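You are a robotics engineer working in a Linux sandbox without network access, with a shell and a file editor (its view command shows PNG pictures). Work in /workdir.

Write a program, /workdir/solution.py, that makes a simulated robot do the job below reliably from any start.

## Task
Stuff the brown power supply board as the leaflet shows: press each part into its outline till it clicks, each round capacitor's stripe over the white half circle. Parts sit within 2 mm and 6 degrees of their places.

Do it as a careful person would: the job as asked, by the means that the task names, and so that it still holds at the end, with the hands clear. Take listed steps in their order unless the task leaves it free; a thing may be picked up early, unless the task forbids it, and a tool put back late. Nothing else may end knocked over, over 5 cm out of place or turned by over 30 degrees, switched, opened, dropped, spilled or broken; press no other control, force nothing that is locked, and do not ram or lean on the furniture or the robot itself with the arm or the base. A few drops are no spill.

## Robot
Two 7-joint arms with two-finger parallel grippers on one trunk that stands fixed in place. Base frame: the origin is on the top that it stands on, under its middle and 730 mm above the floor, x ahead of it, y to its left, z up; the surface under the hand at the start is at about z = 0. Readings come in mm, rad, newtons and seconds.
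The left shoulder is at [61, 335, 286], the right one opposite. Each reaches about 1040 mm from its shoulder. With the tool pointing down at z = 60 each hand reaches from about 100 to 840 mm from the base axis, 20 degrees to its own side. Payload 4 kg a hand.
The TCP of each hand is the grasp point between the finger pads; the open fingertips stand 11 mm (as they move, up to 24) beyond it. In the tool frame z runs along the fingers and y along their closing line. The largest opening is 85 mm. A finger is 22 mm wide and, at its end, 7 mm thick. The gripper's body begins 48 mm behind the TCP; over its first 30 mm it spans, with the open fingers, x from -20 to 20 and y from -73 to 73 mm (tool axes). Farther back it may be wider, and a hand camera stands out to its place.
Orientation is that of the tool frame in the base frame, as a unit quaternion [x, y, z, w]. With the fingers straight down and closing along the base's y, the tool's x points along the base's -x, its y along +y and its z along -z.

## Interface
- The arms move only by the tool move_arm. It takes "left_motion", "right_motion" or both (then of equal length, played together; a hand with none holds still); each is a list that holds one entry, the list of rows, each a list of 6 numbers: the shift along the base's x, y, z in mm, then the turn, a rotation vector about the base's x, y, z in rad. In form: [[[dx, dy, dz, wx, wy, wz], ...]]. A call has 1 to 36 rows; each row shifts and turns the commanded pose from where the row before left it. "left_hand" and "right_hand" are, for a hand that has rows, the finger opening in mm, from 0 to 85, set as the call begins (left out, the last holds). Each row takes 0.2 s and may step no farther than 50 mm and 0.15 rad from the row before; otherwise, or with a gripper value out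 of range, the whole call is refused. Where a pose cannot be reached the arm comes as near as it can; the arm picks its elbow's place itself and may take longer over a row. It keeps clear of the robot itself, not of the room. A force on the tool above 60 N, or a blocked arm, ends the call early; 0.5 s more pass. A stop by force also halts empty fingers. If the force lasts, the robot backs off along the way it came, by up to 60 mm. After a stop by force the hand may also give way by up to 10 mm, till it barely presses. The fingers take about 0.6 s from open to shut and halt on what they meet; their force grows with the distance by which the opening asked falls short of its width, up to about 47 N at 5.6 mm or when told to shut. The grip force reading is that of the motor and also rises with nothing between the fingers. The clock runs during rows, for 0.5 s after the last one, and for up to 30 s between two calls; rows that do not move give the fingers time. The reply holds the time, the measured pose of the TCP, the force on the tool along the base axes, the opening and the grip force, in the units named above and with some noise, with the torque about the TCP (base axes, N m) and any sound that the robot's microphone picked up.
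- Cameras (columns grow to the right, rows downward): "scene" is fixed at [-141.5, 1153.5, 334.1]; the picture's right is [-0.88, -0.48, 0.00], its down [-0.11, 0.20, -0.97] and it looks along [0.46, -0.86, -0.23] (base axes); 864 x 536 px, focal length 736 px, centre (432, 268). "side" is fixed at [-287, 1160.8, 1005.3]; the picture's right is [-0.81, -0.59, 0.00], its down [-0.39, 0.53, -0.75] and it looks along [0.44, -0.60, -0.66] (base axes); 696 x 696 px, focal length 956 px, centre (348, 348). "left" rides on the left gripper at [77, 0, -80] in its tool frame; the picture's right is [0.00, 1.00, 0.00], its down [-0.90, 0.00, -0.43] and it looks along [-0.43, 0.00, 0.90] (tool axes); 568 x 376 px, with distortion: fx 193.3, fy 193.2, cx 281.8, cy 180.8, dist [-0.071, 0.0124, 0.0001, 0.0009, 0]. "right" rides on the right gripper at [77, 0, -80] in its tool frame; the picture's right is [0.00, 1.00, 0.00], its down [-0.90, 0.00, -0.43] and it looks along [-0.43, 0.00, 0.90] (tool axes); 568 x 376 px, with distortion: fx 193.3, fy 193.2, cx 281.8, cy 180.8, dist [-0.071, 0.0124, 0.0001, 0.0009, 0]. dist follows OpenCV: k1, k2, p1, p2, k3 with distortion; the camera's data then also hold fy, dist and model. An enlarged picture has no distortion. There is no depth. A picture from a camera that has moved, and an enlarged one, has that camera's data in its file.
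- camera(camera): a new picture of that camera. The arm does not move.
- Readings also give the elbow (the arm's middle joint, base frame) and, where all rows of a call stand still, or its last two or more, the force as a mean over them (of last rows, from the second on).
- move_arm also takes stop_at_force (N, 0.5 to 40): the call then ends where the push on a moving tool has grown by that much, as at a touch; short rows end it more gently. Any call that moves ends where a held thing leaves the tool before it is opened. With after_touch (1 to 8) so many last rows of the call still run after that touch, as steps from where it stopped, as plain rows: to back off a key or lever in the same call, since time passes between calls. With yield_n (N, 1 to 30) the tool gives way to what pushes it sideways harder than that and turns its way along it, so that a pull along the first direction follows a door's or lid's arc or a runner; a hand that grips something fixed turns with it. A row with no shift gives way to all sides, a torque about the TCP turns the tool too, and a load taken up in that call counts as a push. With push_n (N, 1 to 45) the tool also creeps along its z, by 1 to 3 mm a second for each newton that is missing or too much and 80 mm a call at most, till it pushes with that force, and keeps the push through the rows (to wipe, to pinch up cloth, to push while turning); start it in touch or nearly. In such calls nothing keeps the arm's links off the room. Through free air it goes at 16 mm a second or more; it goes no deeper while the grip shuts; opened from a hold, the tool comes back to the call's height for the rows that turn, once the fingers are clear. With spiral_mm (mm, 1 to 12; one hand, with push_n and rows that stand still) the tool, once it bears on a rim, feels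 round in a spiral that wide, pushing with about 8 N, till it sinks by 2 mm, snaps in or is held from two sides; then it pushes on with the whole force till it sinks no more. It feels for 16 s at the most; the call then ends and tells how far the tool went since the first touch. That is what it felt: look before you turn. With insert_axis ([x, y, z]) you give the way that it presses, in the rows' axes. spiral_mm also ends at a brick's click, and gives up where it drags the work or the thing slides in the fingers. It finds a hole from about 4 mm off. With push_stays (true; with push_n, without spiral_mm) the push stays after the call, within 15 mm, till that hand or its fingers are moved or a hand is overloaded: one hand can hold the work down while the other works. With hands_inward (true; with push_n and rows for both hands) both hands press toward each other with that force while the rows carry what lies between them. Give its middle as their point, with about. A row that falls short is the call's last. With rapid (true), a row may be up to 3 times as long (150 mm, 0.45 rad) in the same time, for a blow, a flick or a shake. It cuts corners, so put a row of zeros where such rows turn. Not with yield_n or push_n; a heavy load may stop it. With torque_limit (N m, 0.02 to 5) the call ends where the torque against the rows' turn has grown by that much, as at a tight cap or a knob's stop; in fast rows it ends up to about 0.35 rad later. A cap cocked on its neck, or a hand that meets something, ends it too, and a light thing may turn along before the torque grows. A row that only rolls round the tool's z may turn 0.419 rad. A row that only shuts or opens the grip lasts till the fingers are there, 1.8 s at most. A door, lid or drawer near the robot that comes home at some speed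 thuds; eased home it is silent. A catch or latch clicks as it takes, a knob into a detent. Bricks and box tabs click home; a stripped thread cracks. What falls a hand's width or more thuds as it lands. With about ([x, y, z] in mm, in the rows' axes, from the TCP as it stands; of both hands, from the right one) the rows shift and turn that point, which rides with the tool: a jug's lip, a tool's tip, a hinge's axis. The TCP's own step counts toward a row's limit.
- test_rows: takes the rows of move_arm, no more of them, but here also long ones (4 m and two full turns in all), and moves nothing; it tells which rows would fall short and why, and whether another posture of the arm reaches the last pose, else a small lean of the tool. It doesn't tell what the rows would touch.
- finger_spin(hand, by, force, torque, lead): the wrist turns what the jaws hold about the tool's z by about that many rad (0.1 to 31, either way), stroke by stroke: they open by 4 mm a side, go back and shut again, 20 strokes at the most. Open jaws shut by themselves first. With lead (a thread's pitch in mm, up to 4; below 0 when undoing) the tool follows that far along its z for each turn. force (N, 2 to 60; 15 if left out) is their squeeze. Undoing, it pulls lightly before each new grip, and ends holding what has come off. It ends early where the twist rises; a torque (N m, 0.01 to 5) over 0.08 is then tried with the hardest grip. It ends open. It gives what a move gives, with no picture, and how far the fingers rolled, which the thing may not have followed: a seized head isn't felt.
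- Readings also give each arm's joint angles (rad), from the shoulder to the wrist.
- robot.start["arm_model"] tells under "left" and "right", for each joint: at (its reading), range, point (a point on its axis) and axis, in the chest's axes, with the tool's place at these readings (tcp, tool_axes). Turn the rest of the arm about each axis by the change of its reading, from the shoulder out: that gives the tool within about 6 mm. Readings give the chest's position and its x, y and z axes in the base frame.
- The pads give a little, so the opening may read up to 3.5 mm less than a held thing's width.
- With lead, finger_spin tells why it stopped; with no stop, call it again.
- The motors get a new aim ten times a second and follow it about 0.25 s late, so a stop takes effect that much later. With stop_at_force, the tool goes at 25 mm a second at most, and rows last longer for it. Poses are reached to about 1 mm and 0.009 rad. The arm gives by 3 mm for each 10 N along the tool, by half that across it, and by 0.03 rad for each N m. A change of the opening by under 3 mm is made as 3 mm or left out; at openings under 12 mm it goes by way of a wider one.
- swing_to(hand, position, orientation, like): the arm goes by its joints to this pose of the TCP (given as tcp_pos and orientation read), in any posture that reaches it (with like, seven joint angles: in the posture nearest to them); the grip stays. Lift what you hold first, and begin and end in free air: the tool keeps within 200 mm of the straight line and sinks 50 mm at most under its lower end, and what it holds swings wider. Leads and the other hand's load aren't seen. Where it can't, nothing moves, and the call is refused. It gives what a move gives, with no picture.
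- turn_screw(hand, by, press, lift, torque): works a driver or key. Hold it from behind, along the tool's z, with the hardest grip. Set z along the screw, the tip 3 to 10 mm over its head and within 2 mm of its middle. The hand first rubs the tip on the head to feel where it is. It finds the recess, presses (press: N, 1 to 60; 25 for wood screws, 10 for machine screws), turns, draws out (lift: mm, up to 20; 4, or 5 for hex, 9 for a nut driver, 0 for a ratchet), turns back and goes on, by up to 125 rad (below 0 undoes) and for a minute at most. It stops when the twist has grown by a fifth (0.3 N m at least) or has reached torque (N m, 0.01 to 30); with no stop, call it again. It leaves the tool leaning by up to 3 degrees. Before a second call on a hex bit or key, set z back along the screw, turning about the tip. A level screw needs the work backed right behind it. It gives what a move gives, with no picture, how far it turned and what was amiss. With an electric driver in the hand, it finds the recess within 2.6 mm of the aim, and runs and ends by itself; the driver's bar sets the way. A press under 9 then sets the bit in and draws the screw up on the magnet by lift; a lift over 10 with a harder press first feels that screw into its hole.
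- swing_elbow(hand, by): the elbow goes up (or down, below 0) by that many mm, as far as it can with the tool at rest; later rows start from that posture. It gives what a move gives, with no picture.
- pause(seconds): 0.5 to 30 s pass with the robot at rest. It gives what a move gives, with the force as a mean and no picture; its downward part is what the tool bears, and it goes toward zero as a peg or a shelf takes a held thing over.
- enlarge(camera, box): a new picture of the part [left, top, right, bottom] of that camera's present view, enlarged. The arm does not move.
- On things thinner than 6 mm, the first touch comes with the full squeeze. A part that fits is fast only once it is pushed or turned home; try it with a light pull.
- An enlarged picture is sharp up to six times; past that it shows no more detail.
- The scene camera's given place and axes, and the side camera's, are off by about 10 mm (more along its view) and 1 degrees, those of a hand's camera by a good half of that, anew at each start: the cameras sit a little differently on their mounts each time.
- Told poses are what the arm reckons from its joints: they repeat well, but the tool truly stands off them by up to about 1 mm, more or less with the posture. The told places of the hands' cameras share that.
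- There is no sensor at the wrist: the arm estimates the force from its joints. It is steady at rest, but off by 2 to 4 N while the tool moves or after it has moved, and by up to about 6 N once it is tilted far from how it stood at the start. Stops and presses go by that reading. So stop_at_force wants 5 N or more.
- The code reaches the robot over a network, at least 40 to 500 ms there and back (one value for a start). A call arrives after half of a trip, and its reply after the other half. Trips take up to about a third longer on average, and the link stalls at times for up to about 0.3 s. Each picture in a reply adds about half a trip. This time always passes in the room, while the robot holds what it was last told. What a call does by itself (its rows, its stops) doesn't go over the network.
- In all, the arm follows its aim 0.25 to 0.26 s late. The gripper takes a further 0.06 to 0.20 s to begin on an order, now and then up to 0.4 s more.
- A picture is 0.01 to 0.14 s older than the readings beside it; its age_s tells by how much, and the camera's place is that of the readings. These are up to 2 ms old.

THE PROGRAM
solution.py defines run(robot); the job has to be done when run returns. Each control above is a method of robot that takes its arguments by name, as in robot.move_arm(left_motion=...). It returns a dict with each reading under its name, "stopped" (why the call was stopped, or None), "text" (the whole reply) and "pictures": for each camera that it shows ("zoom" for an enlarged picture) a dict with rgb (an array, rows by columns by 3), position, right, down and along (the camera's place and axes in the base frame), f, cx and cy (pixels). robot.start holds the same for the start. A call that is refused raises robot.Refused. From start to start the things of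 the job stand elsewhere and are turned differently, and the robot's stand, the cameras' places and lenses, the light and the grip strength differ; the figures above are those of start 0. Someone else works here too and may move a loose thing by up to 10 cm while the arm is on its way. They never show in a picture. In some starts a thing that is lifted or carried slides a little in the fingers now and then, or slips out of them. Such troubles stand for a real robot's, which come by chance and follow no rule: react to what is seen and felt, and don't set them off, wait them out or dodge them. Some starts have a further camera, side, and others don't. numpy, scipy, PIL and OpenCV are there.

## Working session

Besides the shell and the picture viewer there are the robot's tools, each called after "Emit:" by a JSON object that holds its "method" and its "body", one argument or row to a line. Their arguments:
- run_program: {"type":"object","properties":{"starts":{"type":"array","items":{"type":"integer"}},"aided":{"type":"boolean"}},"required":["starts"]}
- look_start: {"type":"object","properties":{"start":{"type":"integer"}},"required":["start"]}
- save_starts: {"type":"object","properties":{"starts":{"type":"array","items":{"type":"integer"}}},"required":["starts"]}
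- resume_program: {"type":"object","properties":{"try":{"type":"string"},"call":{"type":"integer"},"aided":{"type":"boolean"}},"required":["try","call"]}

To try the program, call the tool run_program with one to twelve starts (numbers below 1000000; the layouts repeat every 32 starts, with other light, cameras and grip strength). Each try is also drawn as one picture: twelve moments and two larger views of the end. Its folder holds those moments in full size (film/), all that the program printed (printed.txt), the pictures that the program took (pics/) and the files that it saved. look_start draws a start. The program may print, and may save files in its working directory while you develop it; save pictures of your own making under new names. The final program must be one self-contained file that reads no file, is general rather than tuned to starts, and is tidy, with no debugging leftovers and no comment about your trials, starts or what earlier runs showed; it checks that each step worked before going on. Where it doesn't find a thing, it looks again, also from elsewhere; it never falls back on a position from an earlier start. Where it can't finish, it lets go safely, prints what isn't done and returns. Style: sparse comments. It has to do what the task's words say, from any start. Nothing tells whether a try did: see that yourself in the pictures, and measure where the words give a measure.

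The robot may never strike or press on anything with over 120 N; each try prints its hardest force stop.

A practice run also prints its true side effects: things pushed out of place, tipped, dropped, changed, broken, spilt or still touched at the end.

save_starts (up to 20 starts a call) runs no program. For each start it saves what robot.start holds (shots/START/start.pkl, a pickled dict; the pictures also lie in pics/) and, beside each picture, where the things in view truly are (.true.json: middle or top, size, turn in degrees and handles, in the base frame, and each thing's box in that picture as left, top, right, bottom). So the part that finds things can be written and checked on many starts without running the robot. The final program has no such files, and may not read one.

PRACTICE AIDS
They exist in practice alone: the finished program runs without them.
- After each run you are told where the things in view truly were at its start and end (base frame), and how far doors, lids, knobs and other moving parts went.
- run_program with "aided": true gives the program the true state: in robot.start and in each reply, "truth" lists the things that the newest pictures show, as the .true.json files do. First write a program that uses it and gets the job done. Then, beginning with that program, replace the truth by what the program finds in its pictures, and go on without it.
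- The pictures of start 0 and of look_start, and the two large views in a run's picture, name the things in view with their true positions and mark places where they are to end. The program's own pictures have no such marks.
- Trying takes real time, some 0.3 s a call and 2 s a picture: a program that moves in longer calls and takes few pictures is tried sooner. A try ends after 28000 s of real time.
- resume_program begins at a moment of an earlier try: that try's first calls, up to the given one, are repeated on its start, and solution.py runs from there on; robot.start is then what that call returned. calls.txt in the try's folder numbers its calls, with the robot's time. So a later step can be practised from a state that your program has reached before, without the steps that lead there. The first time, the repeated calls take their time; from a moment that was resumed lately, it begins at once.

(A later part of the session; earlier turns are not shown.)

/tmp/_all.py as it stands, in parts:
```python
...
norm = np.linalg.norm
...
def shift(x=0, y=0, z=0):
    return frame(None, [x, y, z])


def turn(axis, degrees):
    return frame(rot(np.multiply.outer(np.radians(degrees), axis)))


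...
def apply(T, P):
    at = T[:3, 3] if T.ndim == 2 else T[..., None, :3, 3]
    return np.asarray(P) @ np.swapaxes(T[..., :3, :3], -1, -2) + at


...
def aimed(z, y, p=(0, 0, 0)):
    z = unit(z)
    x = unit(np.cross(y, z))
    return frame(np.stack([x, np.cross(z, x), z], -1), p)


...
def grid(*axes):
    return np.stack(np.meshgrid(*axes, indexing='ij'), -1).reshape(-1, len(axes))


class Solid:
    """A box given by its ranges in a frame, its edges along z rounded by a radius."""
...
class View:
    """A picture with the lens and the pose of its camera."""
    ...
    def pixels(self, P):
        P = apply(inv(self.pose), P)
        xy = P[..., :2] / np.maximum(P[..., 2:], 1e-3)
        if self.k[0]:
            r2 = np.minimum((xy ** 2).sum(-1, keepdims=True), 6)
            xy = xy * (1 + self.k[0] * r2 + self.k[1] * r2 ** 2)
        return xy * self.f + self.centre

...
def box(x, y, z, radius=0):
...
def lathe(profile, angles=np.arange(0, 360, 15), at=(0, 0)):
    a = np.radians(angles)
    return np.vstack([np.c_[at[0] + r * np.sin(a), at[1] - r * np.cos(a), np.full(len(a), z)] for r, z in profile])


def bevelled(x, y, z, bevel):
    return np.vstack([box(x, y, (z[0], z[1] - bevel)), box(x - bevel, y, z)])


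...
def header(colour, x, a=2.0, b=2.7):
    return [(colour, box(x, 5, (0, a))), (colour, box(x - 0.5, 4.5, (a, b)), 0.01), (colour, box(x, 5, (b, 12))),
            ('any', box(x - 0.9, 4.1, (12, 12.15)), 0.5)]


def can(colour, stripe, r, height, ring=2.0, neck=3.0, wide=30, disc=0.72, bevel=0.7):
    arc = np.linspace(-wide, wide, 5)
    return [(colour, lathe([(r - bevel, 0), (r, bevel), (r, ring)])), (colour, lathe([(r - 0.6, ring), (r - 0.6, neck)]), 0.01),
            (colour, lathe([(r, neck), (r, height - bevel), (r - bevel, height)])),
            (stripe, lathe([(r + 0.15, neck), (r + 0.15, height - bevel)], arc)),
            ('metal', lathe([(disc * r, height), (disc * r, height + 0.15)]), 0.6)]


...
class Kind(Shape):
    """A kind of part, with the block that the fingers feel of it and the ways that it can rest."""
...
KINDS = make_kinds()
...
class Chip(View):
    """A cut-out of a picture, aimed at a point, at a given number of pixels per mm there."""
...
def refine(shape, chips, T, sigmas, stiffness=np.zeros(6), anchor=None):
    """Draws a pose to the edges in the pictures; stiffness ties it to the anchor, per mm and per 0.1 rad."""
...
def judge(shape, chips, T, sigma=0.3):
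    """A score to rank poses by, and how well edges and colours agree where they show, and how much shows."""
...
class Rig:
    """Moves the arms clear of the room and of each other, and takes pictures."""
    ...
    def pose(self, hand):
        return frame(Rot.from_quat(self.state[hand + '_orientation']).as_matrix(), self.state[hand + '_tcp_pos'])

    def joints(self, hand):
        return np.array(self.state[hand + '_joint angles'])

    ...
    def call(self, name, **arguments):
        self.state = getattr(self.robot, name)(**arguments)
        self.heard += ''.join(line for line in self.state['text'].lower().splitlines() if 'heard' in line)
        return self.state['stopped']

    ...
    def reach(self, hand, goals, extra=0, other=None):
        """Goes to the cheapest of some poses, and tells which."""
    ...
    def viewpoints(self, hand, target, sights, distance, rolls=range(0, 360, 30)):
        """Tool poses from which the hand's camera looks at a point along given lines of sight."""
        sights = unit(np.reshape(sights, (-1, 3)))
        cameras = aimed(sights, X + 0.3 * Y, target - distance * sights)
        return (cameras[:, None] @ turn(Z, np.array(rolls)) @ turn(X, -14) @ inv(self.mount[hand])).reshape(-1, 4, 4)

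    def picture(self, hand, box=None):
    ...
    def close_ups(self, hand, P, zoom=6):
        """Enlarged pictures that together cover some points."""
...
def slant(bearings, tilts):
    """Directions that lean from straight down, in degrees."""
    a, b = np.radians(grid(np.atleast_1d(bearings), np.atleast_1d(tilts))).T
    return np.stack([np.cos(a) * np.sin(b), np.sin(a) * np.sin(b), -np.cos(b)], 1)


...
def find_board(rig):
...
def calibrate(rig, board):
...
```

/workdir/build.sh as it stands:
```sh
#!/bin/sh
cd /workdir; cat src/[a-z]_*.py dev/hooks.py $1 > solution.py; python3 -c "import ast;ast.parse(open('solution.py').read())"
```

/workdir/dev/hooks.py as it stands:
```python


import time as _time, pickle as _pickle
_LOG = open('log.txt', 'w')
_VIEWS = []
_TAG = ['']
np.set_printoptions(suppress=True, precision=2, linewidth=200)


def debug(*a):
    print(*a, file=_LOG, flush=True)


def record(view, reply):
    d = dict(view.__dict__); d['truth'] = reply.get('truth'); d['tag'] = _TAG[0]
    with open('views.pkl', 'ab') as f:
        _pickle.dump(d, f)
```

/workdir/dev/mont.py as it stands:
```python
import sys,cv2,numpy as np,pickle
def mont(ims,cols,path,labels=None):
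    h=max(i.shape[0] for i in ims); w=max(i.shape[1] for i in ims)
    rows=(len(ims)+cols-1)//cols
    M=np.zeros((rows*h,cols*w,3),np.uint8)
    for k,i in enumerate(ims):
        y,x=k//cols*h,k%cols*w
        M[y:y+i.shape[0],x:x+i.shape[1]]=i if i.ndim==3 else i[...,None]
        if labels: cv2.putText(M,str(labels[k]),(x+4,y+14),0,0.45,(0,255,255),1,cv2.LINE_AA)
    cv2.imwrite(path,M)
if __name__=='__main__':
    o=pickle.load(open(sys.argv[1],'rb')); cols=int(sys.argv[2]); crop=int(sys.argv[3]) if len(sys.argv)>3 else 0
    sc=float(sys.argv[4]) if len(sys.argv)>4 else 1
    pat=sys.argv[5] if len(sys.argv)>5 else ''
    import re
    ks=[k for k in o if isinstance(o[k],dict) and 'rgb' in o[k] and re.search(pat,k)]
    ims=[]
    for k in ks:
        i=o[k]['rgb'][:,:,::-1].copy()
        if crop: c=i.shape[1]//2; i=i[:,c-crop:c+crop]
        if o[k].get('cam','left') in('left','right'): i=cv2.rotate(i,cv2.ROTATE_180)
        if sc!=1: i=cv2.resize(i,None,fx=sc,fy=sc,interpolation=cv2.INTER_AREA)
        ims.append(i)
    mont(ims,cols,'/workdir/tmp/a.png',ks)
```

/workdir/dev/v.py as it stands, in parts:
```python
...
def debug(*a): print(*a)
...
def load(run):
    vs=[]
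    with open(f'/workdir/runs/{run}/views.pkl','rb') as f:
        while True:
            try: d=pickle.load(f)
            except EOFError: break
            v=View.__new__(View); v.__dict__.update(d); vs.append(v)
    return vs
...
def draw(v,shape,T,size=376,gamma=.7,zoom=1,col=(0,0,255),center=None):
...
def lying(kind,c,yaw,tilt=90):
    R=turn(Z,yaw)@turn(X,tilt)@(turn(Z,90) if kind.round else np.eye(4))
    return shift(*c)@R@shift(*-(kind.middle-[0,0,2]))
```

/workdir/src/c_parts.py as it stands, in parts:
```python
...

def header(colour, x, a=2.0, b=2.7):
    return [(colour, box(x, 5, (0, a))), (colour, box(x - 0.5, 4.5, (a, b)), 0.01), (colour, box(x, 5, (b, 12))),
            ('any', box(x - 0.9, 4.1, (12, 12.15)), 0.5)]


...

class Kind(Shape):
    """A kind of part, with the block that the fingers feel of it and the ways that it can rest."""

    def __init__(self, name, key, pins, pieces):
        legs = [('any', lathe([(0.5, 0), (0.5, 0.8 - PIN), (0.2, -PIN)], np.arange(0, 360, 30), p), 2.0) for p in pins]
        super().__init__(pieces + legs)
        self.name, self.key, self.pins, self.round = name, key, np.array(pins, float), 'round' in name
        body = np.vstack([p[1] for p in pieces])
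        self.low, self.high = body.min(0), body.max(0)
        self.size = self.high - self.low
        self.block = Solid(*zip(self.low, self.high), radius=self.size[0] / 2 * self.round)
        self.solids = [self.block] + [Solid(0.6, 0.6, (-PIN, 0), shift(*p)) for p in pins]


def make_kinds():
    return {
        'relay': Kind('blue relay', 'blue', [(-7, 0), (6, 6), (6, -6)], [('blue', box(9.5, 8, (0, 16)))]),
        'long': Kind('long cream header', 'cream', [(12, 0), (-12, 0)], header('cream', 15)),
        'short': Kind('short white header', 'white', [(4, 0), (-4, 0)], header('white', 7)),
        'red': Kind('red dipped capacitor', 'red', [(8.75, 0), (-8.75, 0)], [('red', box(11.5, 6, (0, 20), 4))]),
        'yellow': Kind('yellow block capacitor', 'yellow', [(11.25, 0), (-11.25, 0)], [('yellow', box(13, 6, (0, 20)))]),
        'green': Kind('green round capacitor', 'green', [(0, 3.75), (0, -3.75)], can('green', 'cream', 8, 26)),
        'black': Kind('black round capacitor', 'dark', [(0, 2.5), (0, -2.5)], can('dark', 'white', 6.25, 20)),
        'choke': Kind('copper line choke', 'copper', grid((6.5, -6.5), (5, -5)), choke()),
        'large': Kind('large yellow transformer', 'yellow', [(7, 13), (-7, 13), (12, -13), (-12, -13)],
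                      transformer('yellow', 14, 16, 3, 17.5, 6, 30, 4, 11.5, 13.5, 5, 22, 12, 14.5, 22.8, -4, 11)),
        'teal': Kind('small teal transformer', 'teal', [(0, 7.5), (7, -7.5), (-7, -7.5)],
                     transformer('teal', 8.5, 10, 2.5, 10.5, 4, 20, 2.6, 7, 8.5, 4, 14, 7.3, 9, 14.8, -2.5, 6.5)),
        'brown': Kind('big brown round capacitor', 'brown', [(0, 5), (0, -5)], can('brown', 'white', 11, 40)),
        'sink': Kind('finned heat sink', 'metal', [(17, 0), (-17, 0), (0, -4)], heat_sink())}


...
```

View /workdir/tmp/a.png

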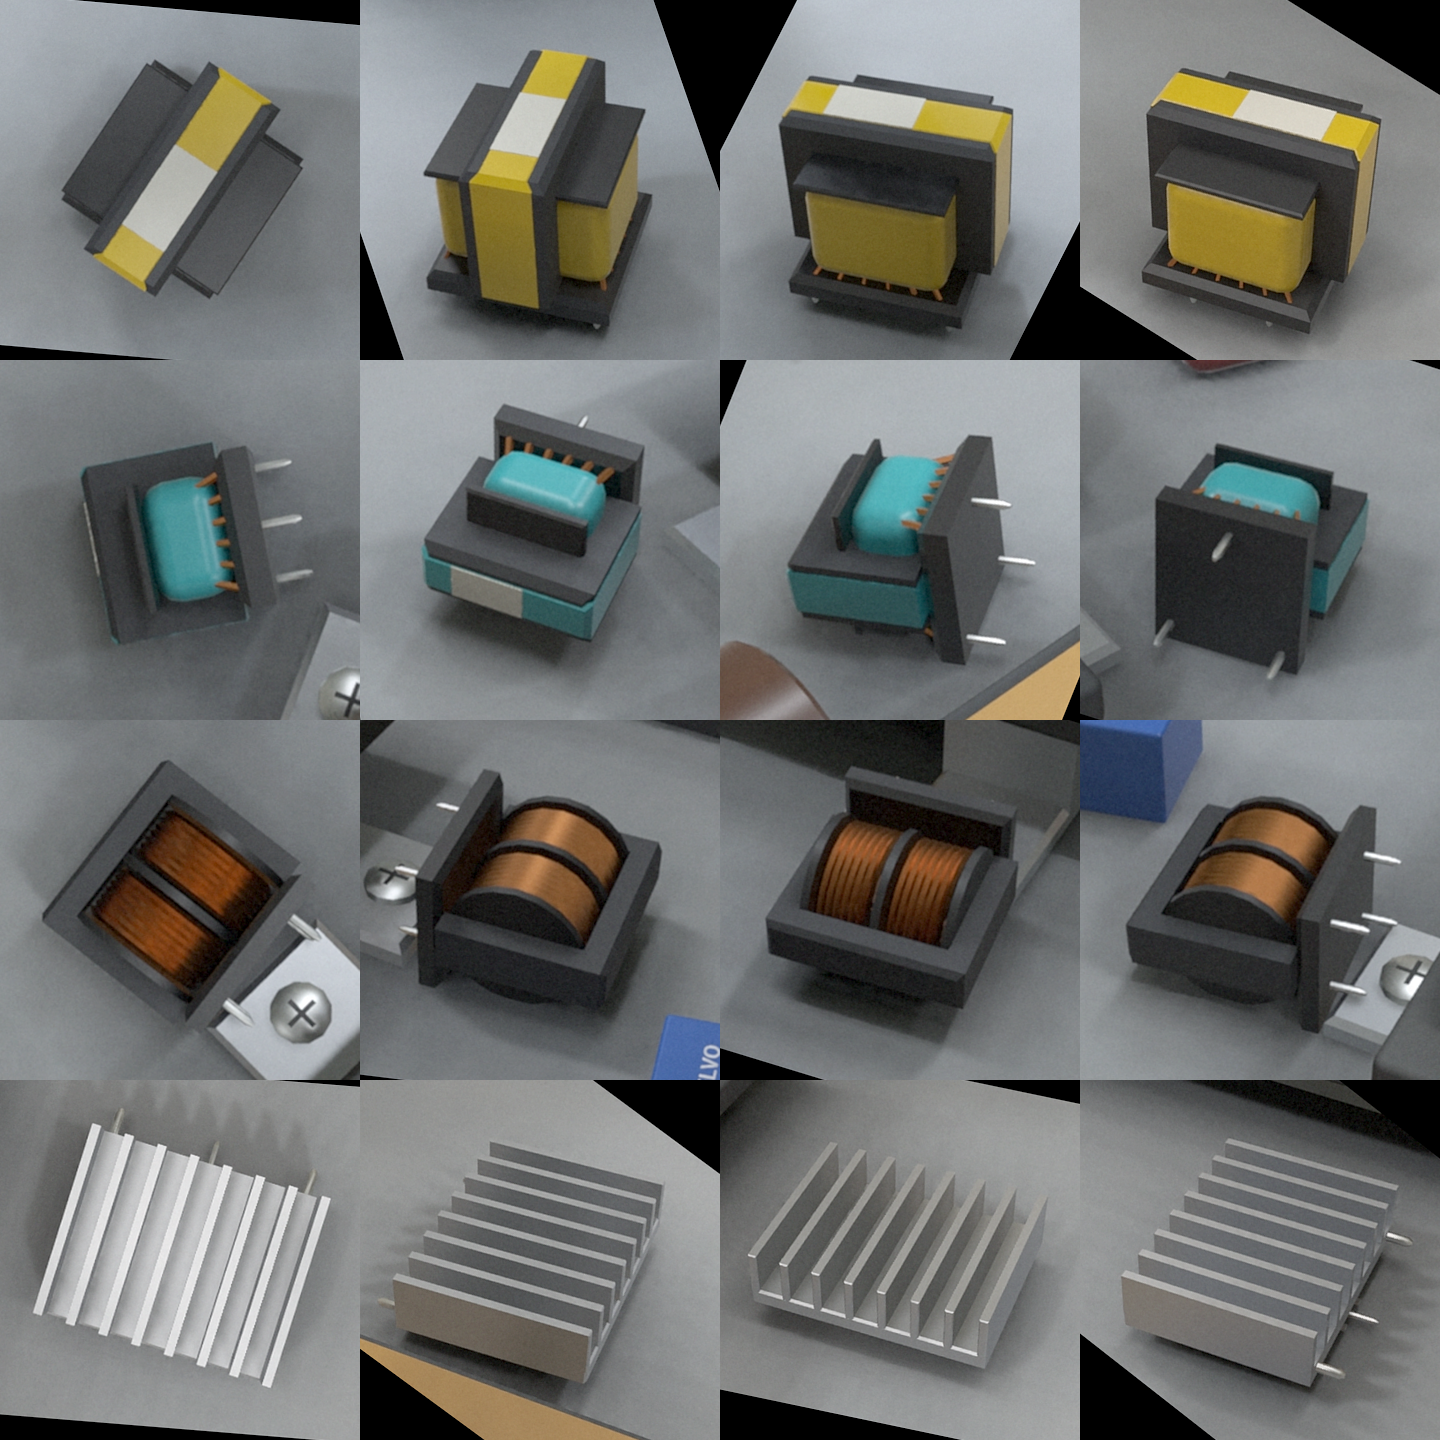

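```bash
cd /workdir && cat > dev/tune.py <<'E'
exec(open('dev/v.py').read())
F=pickle.load(open('tmp/fit0.pkl','rb'))
vs=load('016_start0')
def transformer2(tape, bx, by, bz, cx, cy, c0, top, ty, wx, wy, w0, w1, fx, fy, f1, l0, l1, bevel, r):
    return [('dark', box(bx, by, (0, bz))), ('dark', bevelled(cx - 0.15, cy, (c0, top - 0.15), bevel)),
            (tape, bevelled(cx, ty, (c0, top), bevel)), (tape, box(wx, wy, (w0, w1), r)),
            ('dark', box(fx, fy, (w1, f1))), ('white', box((l0, l1), ty, (top, top + 0.15)))]
def choke2(bx, by, bz, ox, cy, inner, under, top, mid, coil, flange, cheek, end, part):
    def drum(r, x0, x1):
        return lathe([(r, x0), (r, x1)])[:, [2, 1, 0]] + mid * Z
    return [('dark', box(bx, by, (0, bz))), ('dark', box(ox, cy, (under, top))),
            ('dark', box((inner, ox), cy, (bz, under))), ('dark', box((-ox, -inner), cy, (bz, under))),
            ('copper', drum(coil, -cheek, cheek)), ('dark', drum(flange, -part, part)),
            ('dark', drum(flange, cheek, end)), ('dark', drum(flange, -end, -cheek))]
M={
'large':(lambda **k: transformer2('yellow',**k), dict(bx=14,by=16,bz=3,cx=17.5,cy=6,c0=3.2,top=30,ty=4,wx=11.5,wy=13.5,w0=5,w1=22,fx=12,fy=14.5,f1=22.8,l0=-11,l1=4,bevel=1,r=1.5)),
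'teal':(lambda **k: transformer2('teal',**k), dict(bx=9,by=10,bz=3,cx=10.5,cy=4,c0=3.2,top=20,ty=2.6,wx=7,wy=8.5,w0=4.5,w1=14,fx=7.3,fy=9,f1=14.8,l0=-6.5,l1=2.5,bevel=.7,r=2.5)),
'choke':(choke2, dict(bx=10.5,by=9,bz=2,ox=12.5,cy=3.5,inner=9.3,under=21,top=24,mid=12,coil=8.3,flange=9,cheek=7.5,end=9.2,part=.6)),
'sink':(heat_sink, dict(x=20,y0=-1,y1=1.5,y2=9,top=32.5,fin=1.4)),
'brown':(lambda **k: can('brown','white',**k), dict(r=12.5,height=40,ring=2.5,neck=4,wide=25,disc=.72,bevel=1)),
'green':(lambda **k: can('green','cream',**k), dict(r=8,height=26,ring=2,neck=3,wide=30,disc=.72,bevel=.7)),
'black':(lambda **k: can('dark','white',**k), dict(r=6.25,height=20,ring=2,neck=3,wide=30,disc=.72,bevel=.7)),
'red':(lambda x,y,z0,z1,r: [('red',box(x,y,(z0,z1),r))], dict(x=11.3,y=5.8,z0=.5,z1=20,r=4)),
'yellow':(lambda x,y,z0,z1: [('yellow',box(x,y,(z0,z1)))], dict(x=13,y=6,z0=0,z1=20)),
'relay':(lambda x,y,z0,z1: [('blue',box(x,y,(z0,z1)))], dict(x=9.5,y=8,z0=0,z1=16)),
'long':(lambda **k: header('cream',**k), dict(x=15,a=2,b=2.7)),
'short':(lambda **k: header('white',**k), dict(x=7,a=2,b=2.7)),
}
ims=[]
for key in sys.argv[1:]:
    f,p=M[key]; T,idx=F[key]; K0=KINDS[key]
    chips=[Chip(vs[i],apply(T,K0.middle),K0.reach+8,7) for i in idx]
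    def ev(p,T,sig=(0.3,0.2)):
        try: K=Kind(K0.name,K0.key,K0.pins,f(**p))
        except Exception as e: return -9,T,None
        T=refine(K,chips,T,sig); return judge(K,chips,T,0.2)[0],T,K
    s,T,K=ev(p,T,(1.5,1,0.6,0.4,0.3,0.2)); print(key,'start',round(s,3))
    for step in (1,0.5,0.5,0.25,0.12):
        for n in p:
            st=step*{'wide':6,'disc':.06}.get(n,1)
            for sg in (1,-1):
                moved=False
                while True:
                    q=dict(p); q[n]=round(p[n]+sg*st,2); s2,T2,K2=ev(q,T)
                    if s2>s+0.002: s,T,K,p=s2,T2,K2,q; moved=True
                    else: break
                if moved: break
    print(key,round(s,3),p,np.round(judge(K,chips,T),2),'mid',apply(T,K.middle),'low z',apply(T,K.hull)[:,2].min().round(2),flush=True)
    F[key]=(T,idx)
    ims+=[draw(vs[i],K,T,300) for i in idx[:4]]
mont(ims,4,'tmp/%s.png'%sys.argv[1])
E
(python3 dev/tune.py large teal choke sink > tmp/o1.txt 2>&1 &  python3 dev/tune.py brown green black red yellow relay long short > tmp/o2.txt 2>&1; wait); cat tmp/o1.txt tmp/o2.txt
```

```text
large start 0.257
large 0.376 {'bx': 15, 'by': 16, 'bz': 2.5, 'cx': 18.0, 'cy': 5.5, 'c0': 4.2, 'top': 30, 'ty': 4, 'wx': 11.5, 'wy': 14.0, 'w0': 5, 'w1': 22.5, 'fx': 12, 'fy': 14.5, 'f1': 22.8, 'l0': -11, 'l1': 4, 'bevel': 1, 'r': 1.5} [0.45 0.52 0.86 1.  ] mid [146.28 224.05  19.98] low z 0.83
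teal start 0.372
teal 0.405 {'bx': 9, 'by': 10, 'bz': 3, 'cx': 10.5, 'cy': 3.75, 'c0': 4.2, 'top': 20, 'ty': 2.6, 'wx': 7, 'wy': 8.5, 'w0': 4.5, 'w1': 14, 'fx': 7.3, 'fy': 9, 'f1': 14.55, 'l0': -7.5, 'l1': 2.5, 'bevel': 0.7, 'r': 2.5} [0.49 0.54 0.88 1.  ] mid [444.88 198.72   9.81] low z 0.36
choke start 0.321
choke 0.451 {'bx': 11.0, 'by': 9, 'bz': 2.5, 'ox': 12.5, 'cy': 3.0, 'inner': 9.3, 'under': 19.0, 'top': 23.5, 'mid': 12, 'coil': 8.8, 'flange': 9, 'cheek': 8.5, 'end': 9.45, 'part': 0.6} [0.53 0.59 0.89 1.  ] mid [439.4  410.06   9.03] low z 0.01
sink start 0.619
sink 0.679 {'x': 20, 'y0': -1.5, 'y1': 2.0, 'y2': 9, 'top': 32.0, 'fin': 1.4} [0.75 0.76 0.98 1.  ] mid [363.27 138.81   7.91] low z 0.63
brown start 0.222
brown 0.261 {'r': 12.5, 'height': 40, 'ring': 3.0, 'neck': 4, 'wide': 28.0, 'disc': 0.72, 'bevel': 0.5} [0.32 0.42 0.79 1.  ] mid [425.79 247.83  12.62] low z -0.0
green start -0.279
green -0.219 {'r': 9, 'height': 21.5, 'ring': 2, 'neck': 3, 'wide': 21.0, 'disc': 0.72, 'bevel': 0.7} [-0.2   0.08  0.43  1.  ] mid [186.21 124.22   9.94] low z -1.6
black start -0.075
black -0.011 {'r': 3.25, 'height': 20, 'ring': 2.63, 'neck': 3, 'wide': 30, 'disc': 0.72, 'bevel': 0.7} [0.02 0.11 0.82 1.  ] mid [310.19 122.19   5.9 ] low z 2.07
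red start 0.429
red 0.534 {'x': 11.3, 'y': 5.56, 'z0': 0.25, 'z1': 19, 'r': 3.75} [0.61 0.67 0.89 1.  ] mid [475.75 249.05   6.24] low z 0.57
yellow start 0.547
yellow 0.664 {'x': 12.88, 'y': 5.74, 'z0': 0.37, 'z1': 20} [0.76 0.76 0.98 1.  ] mid [156.97 608.88   6.71] low z 0.76
relay start 0.454
relay 0.515 {'x': 9.0, 'y': 7.88, 'z0': 1, 'z1': 16.25} [0.6  0.63 0.94 1.  ] mid [473.27 386.62   7.87] low z -0.36
long start 0.418
long 0.474 {'x': 15, 'a': 2.5, 'b': 2.95} [0.58 0.61 0.93 1.  ] mid [498.59 636.29   4.79] low z -0.44
short start 0.431
short 0.497 {'x': 7.25, 'a': 2.12, 'b': 2.2} [0.55 0.65 0.81 1.  ] mid [471.16  92.65   4.6 ] low z -0.53
```

View /workdir/tmp/large.png

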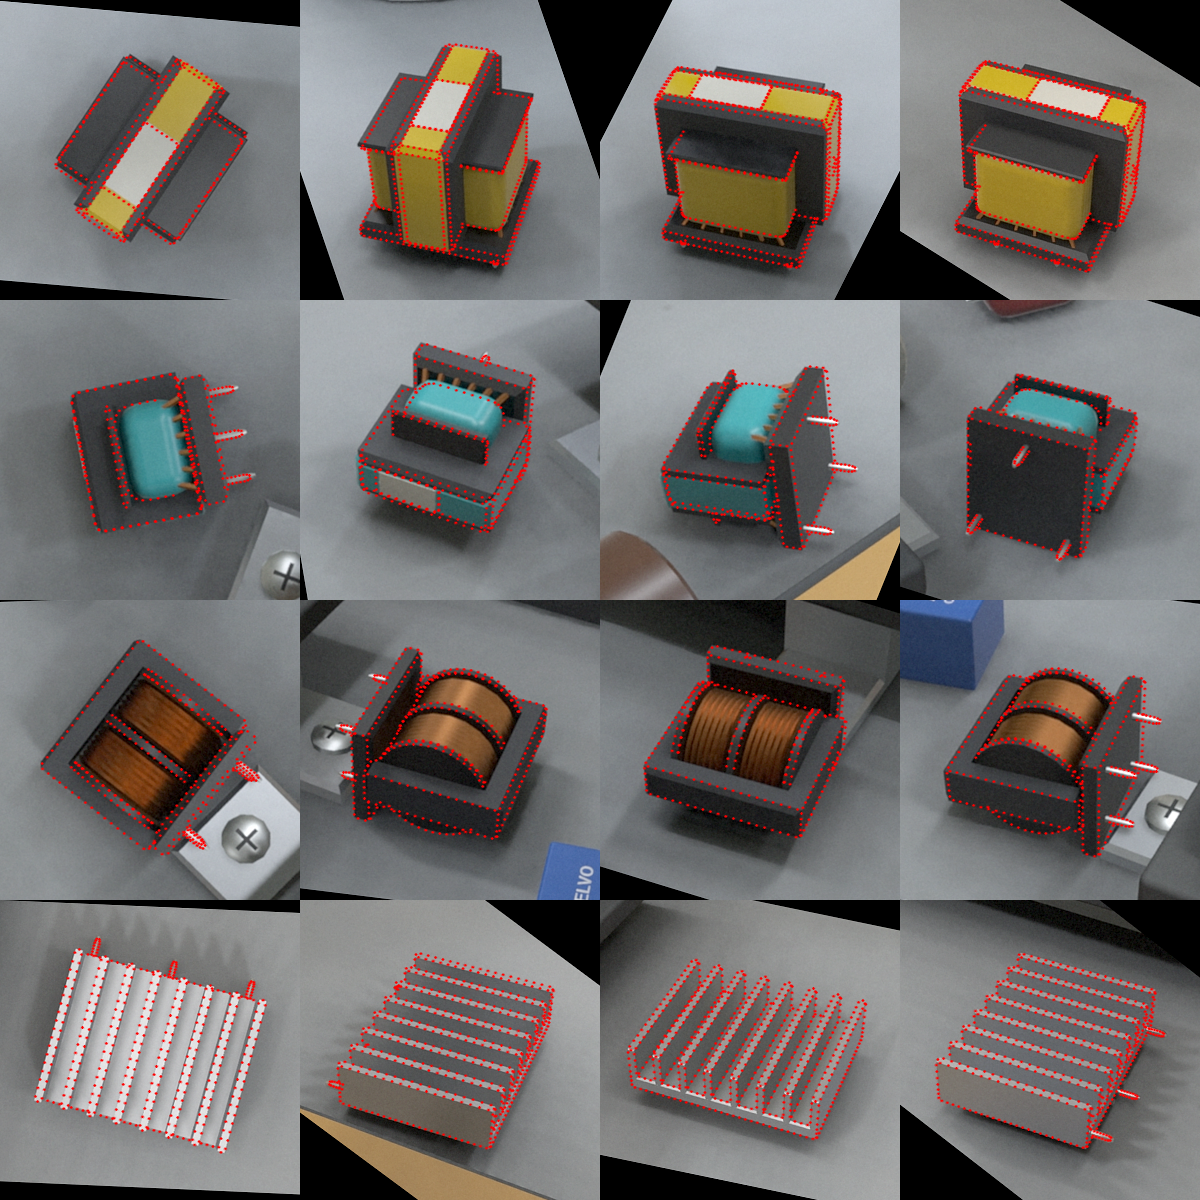

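```bash
cd /workdir && cat >> dev/v.py <<'E'
def crop(v,P,reach,size=300,gamma=.7):
    eye=v.pose[:3,3]; far=norm(P-eye); sc=size/(2*reach)
    C=View(None,sc*far,(size/2,size/2),aimed(P-eye,-Z+0.05*v.pose[:3,1],eye))
    st=(np.arange(size)-size/2)/C.f; rays=grid(st,st,[1])[:,[1,0,2]].reshape(size,size,3)@C.pose[:3,:3].T
    im=cv2.remap(v.rgb,v.pixels(eye+rays).astype('f4'),None,cv2.INTER_CUBIC); return np.ascontiguousarray((255*(im[...,::-1]/255)**gamma).astype('u1'))
E
cat > /tmp/t.py <<'E'
exec(open('dev/v.py').read())
F=pickle.load(open('tmp/fit0.pkl','rb'))
vs=load('016_start0')
ims=[]
for k in ['brown','green','black']:
    T,idx=F[k]
    for i in idx[:4]: ims.append(crop(vs[i],apply(T,KINDS[k].middle),KINDS[k].reach+4,330))
mont(ims,4,'tmp/a.png')
E
python3 /tmp/t.py
```

```text
(no output)
```

View /workdir/tmp/a.png

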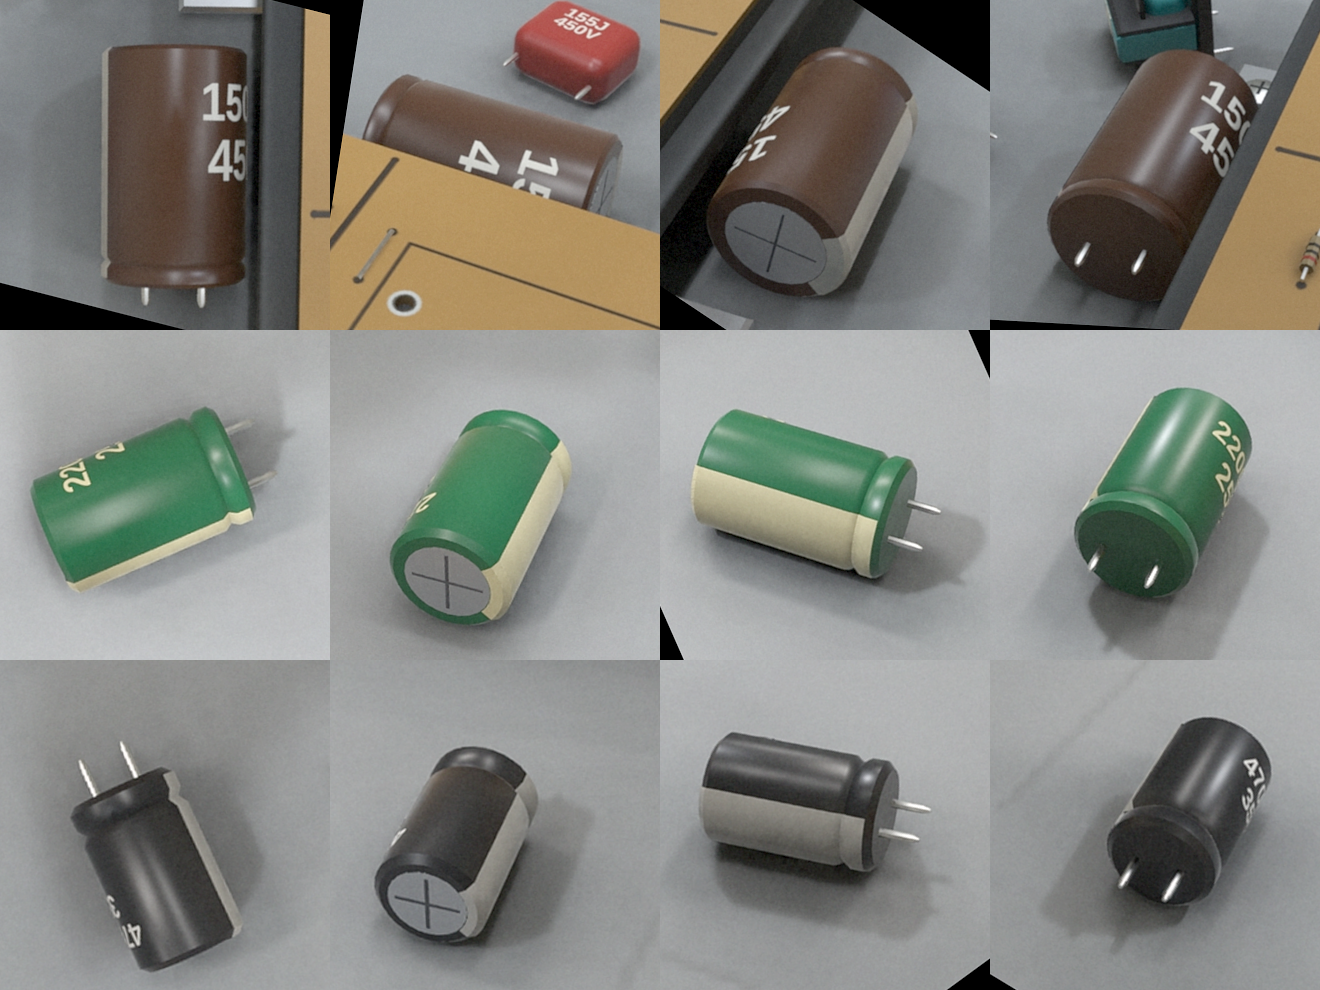

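```bash
cd /workdir && python3 - <<'E'
import re
s=open('src/c_parts.py').read()
a=s.index('def header('); b=s.index('class Kind(')
s=s[:a]+'''def header(colour, x):
    return [(colour, box(x, 5, (0, 2.2))), (colour, box(x - 0.5, 4.5, (2.2, 2.8)), 0.01), (colour, box(x, 5, (2.8, 12))),
            ('any', box(x - 0.9, 4.1, (12, 12.15)), 0.5)]


def can(colour, stripe, r, height, ring=2.0, neck=3.0, wide=34, disc=0.72, bevel=0.7):
    arc, lip = np.linspace(-wide, wide, 5), r + 0.15
    return [(colour, lathe([(r - bevel, 0), (r, bevel), (r, ring)])), (colour, lathe([(r - 0.6, ring), (r - 0.6, neck)]), 0.01),
            (colour, lathe([(r, neck), (r, height - bevel), (r - bevel, height)])),
            (stripe, lathe([(lip, bevel), (lip, ring)], arc)),
            (stripe, lathe([(lip, neck), (lip, height - bevel), (lip - bevel, height + 0.1), (disc * r, height + 0.1)], arc)),
            ('metal', lathe([(disc * r, height), (disc * r, height + 0.25)]), 0.6)]


def transformer(tape, base, core, band, coil, flange, label, bevel, radius):
    top = core[2][1]
    return [('dark', box(*base)), ('dark', bevelled(core[0] - 0.15, core[1], (core[2][0], top - 0.15), bevel)),
            (tape, bevelled(core[0], band, core[2], bevel)), (tape, box(*coil, radius)), ('dark', box(*flange)),
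            ('white', box(label, band, (top, top + 0.15)))]


def choke():
    def drum(r, x0, x1):
        return lathe([(r, x0), (r, x1)])[:, [2, 1, 0]] + 12 * Z
    return [('dark', box(11, 9, (0, 2.5))), ('dark', box(12.5, 3, (19.5, 23.5))),
            ('dark', box((9.4, 12.5), 3, (2.5, 19.5))), ('dark', box((-12.5, -9.4), 3, (2.5, 19.5))),
            ('copper', drum(8.6, -8.3, 8.3)), ('dark', drum(9, -0.6, 0.6)),
            ('dark', drum(9, 8.3, 9.4)), ('dark', drum(9, -9.4, -8.3))]


def heat_sink():
    fins = [('metal', box((a, a + 1.4), (2, 9), (0, 32)), 0.7) for a in np.linspace(-20, 18.6, 8)]
    return [('metal', box(20, (-1.5, 2), (0, 32))), ('dark', box(5, (-6, -1.5), (3, 15)))] + fins


'''+s[b:]
s=s.replace("transformer('yellow', 14, 16, 3, 17.5, 6, 30, 4, 11.5, 13.5, 5, 22, 12, 14.5, 22.8, -4, 11)","transformer('yellow', (15, 16, (0, 2.5)), (17.7, 5.5, (4.2, 30)), 4, (11.5, 14, (5, 22.3)),\n                                  (12, 14.5, (22.3, 22.9)), (-11, 4), 1, 1.5)")
s=s.replace("transformer('teal', 8.5, 10, 2.5, 10.5, 4, 20, 2.6, 7, 8.5, 4, 14, 7.3, 9, 14.8, -2.5, 6.5)","transformer('teal', (9, 10, (0, 3)), (10.5, 3.75, (4.2, 20)), 2.6, (7, 8.5, (4.5, 14)),\n                                 (7.3, 9, (14, 14.6)), (-7.5, 2.5), 0.7, 2.5)")
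s=s.replace("can('brown', 'white', 11, 40)","can('brown', 'white', 12.5, 40, 3, 4)")
s=s.replace("box(11.5, 6, (0, 20), 4)","box(11.4, 5.7, (0.2, 19.5), 3.8)")
open('src/c_parts.py','w').write(s)
s=open('dev/tune.py').read()
s=s.replace("T,idx=F[key]; K0=KINDS[key]","T,idx=F[key]; K0=KINDS[key]\n    if key in ('green','black'):\n        t={'green':((186,123,8),1),'black':((307,121,6),84)}[key]; cs=[Chip(vs[i],apply(T,K0.middle),K0.reach+8,4) for i in idx]\n        T=max((refine(K0,cs,lying(K0,t[0],t[1]+a)@turn(Z,b),(2,1.5,1,.6,.4)) for a in (90,-90) for b in (0,180)),key=lambda T:judge(K0,cs,T)[0])")
s=s.replace("wide=30","wide=34").replace("wide=25","wide=34")
s=s.replace("(heat_sink, dict","(lambda **k:0, dict")
open('dev/tune.py','w').write(s)
E
python3 dev/tune.py brown green black
```

```text
brown start 0.196
brown 0.264 {'r': 12.5, 'height': 40.5, 'ring': 5.88, 'neck': 2.5, 'wide': 28, 'disc': 0.72, 'bevel': 1} [0.32 0.41 0.83 1.  ] mid [425.78 247.84  12.73] low z 0.19
green start 0.398
green 0.483 {'r': 8, 'height': 26, 'ring': 0.75, 'neck': 3.5, 'wide': 38.5, 'disc': 0.69, 'bevel': 0.7} [0.54 0.61 0.84 1.  ] mid [183.57 122.57   8.  ] low z -0.03
black start 0.407
black 0.465 {'r': 6.25, 'height': 20, 'ring': 0.75, 'neck': 4.5, 'wide': 29.5, 'disc': 0.74, 'bevel': 0.7} [0.53 0.58 0.9  1.  ] mid [306.87 117.84   6.32] low z 0.06
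```

View /workdir/tmp/brown.png

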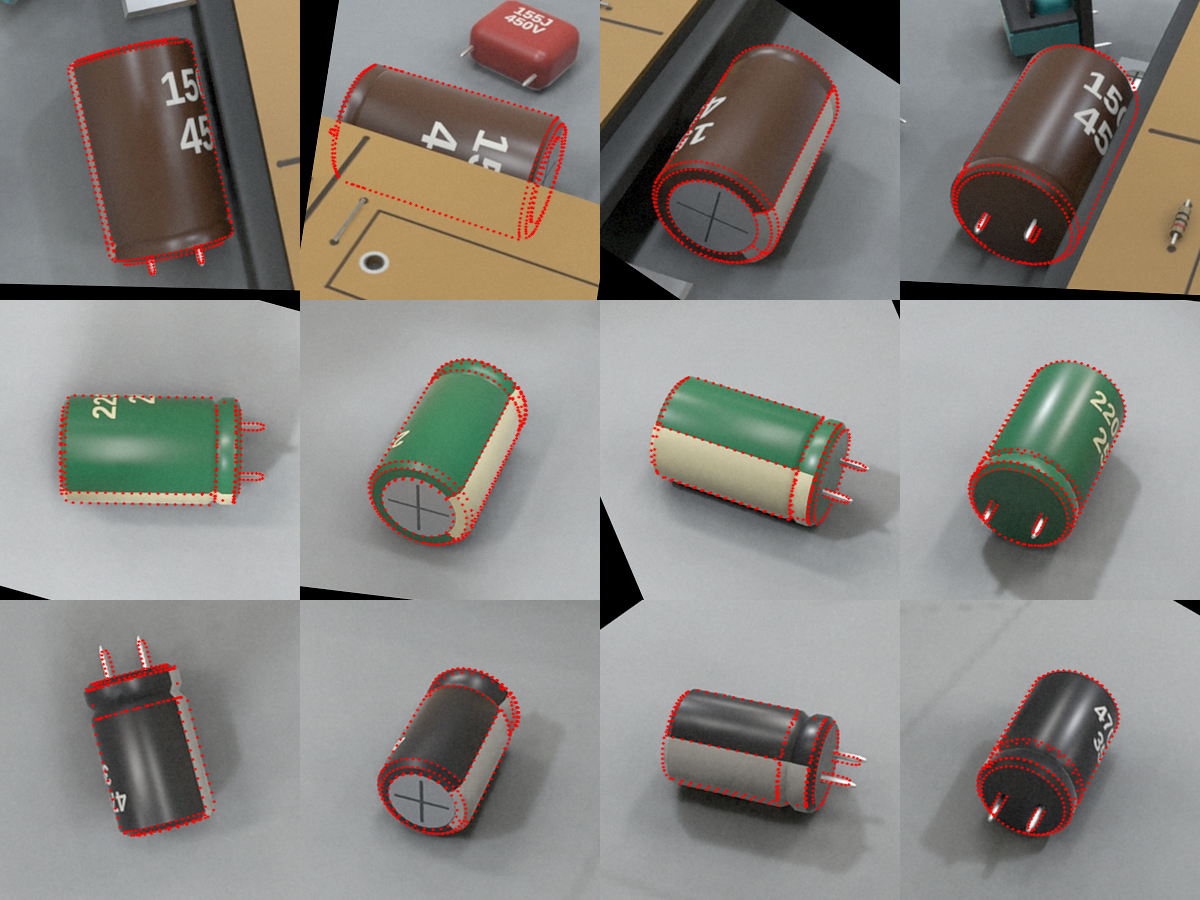

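```bash
cd /workdir && python3 - <<'E'
s=open('src/c_parts.py').read()
a=s.index('def can('); b=s.index('def transformer(')
s=s[:a]+'''def can(colour, stripe, r, height, wide=34):
    lip, disc = r + 0.15, 0.72 * r
    band = [(lip, 0.7), (lip, height - 0.7), (lip - 0.7, height + 0.1), (disc, height + 0.1)]
    return [(colour, lathe([(r - 0.7, 0), (r, 0.7), (r, height - 0.7), (r - 0.7, height)])),
            (stripe, lathe(band, np.linspace(-wide, wide, 5))), ('metal', lathe([(disc, height), (disc, height + 0.25)]), 0.6)]


'''+s[b:]
s=s.replace("12.5, 40, 3, 4)","12.5, 40)")
open('src/c_parts.py','w').write(s)
E
cat > dev/run_survey.py <<'E'


def run(robot):
    rig = Rig(robot)
    rig.room = [Solid(3000, 3000, (-100, 60)), Solid((0, 400), 2000, (0, 320), shift(450) @ turn(Y, 31)), Solid((680, 900), 2000, (0, 2000))]
    t = _time.process_time()
    _TAG[0] = 'find'
    board = find_board(rig)
    debug('board', board[:3, 3], board[:3, 0], rig.state['time'])
    _TAG[0] = 'cal'
    board = calibrate(rig, board)
    debug('board', board[:3, 3], board[:3, 0], rig.state['time'], _time.process_time() - t)
    _pickle.dump(dict(mount=rig.mount, board=board), open('cal.pkl', 'wb'))
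    bx, by = board[:2, 3]
    rig.room = [Solid(3000, 3000, (-100, 60)), Solid((0, 400), 2000, (0, 320), shift(bx + 180) @ turn(Y, 31)), Solid((bx + 405, 900), 2000, (0, 2000))]
    k = 0
    far, near = bx + 220, 190
    for hand, spots in [('right', [(near, by - 240), (far, by - 260), (far, by - 500), (near, by - 490)]), ('left', [(near + 20, by - 20), (far - 30, by), (far, by + 270), (near, by + 270)])]:
        for x, y in spots:
            _TAG[0] = 'survey %d' % k; k += 1
            try:
                P = np.array([x, y, 0.])
                sights = np.r_[[-Z], slant(range(0, 360, 45), [10, 20])]
                poses = rig.viewpoints(hand, P, sights, 400)
                i = rig.reach(hand, poses, np.repeat(12 * np.hypot(*sights.T[:2]), 12))
                rig.call('pause', seconds=0.5)
                rig.picture(hand)
                C = rig.pose(hand) @ rig.mount[hand]
                R = aimed(-Z, C[:3, 1], P)
                n = len(rig.close_ups(hand, apply(R, grid([-225, 225], [-170, 170], [0])), zoom=4))
                debug(hand, x, y, sights[i // 12], C[:3, 3], C[:3, 1], rig.joints(hand), n, rig.state['time'])
            except Trouble as e:
                debug('trouble', hand, x, y, e)
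    debug('cpu', _time.process_time() - t)
E
./build.sh dev/run_survey.py; df -h /workdir | tail -1; du -sh runs
```

```text
/dev/vda        252G  2.5G   79G   4% /
964M	runs
```

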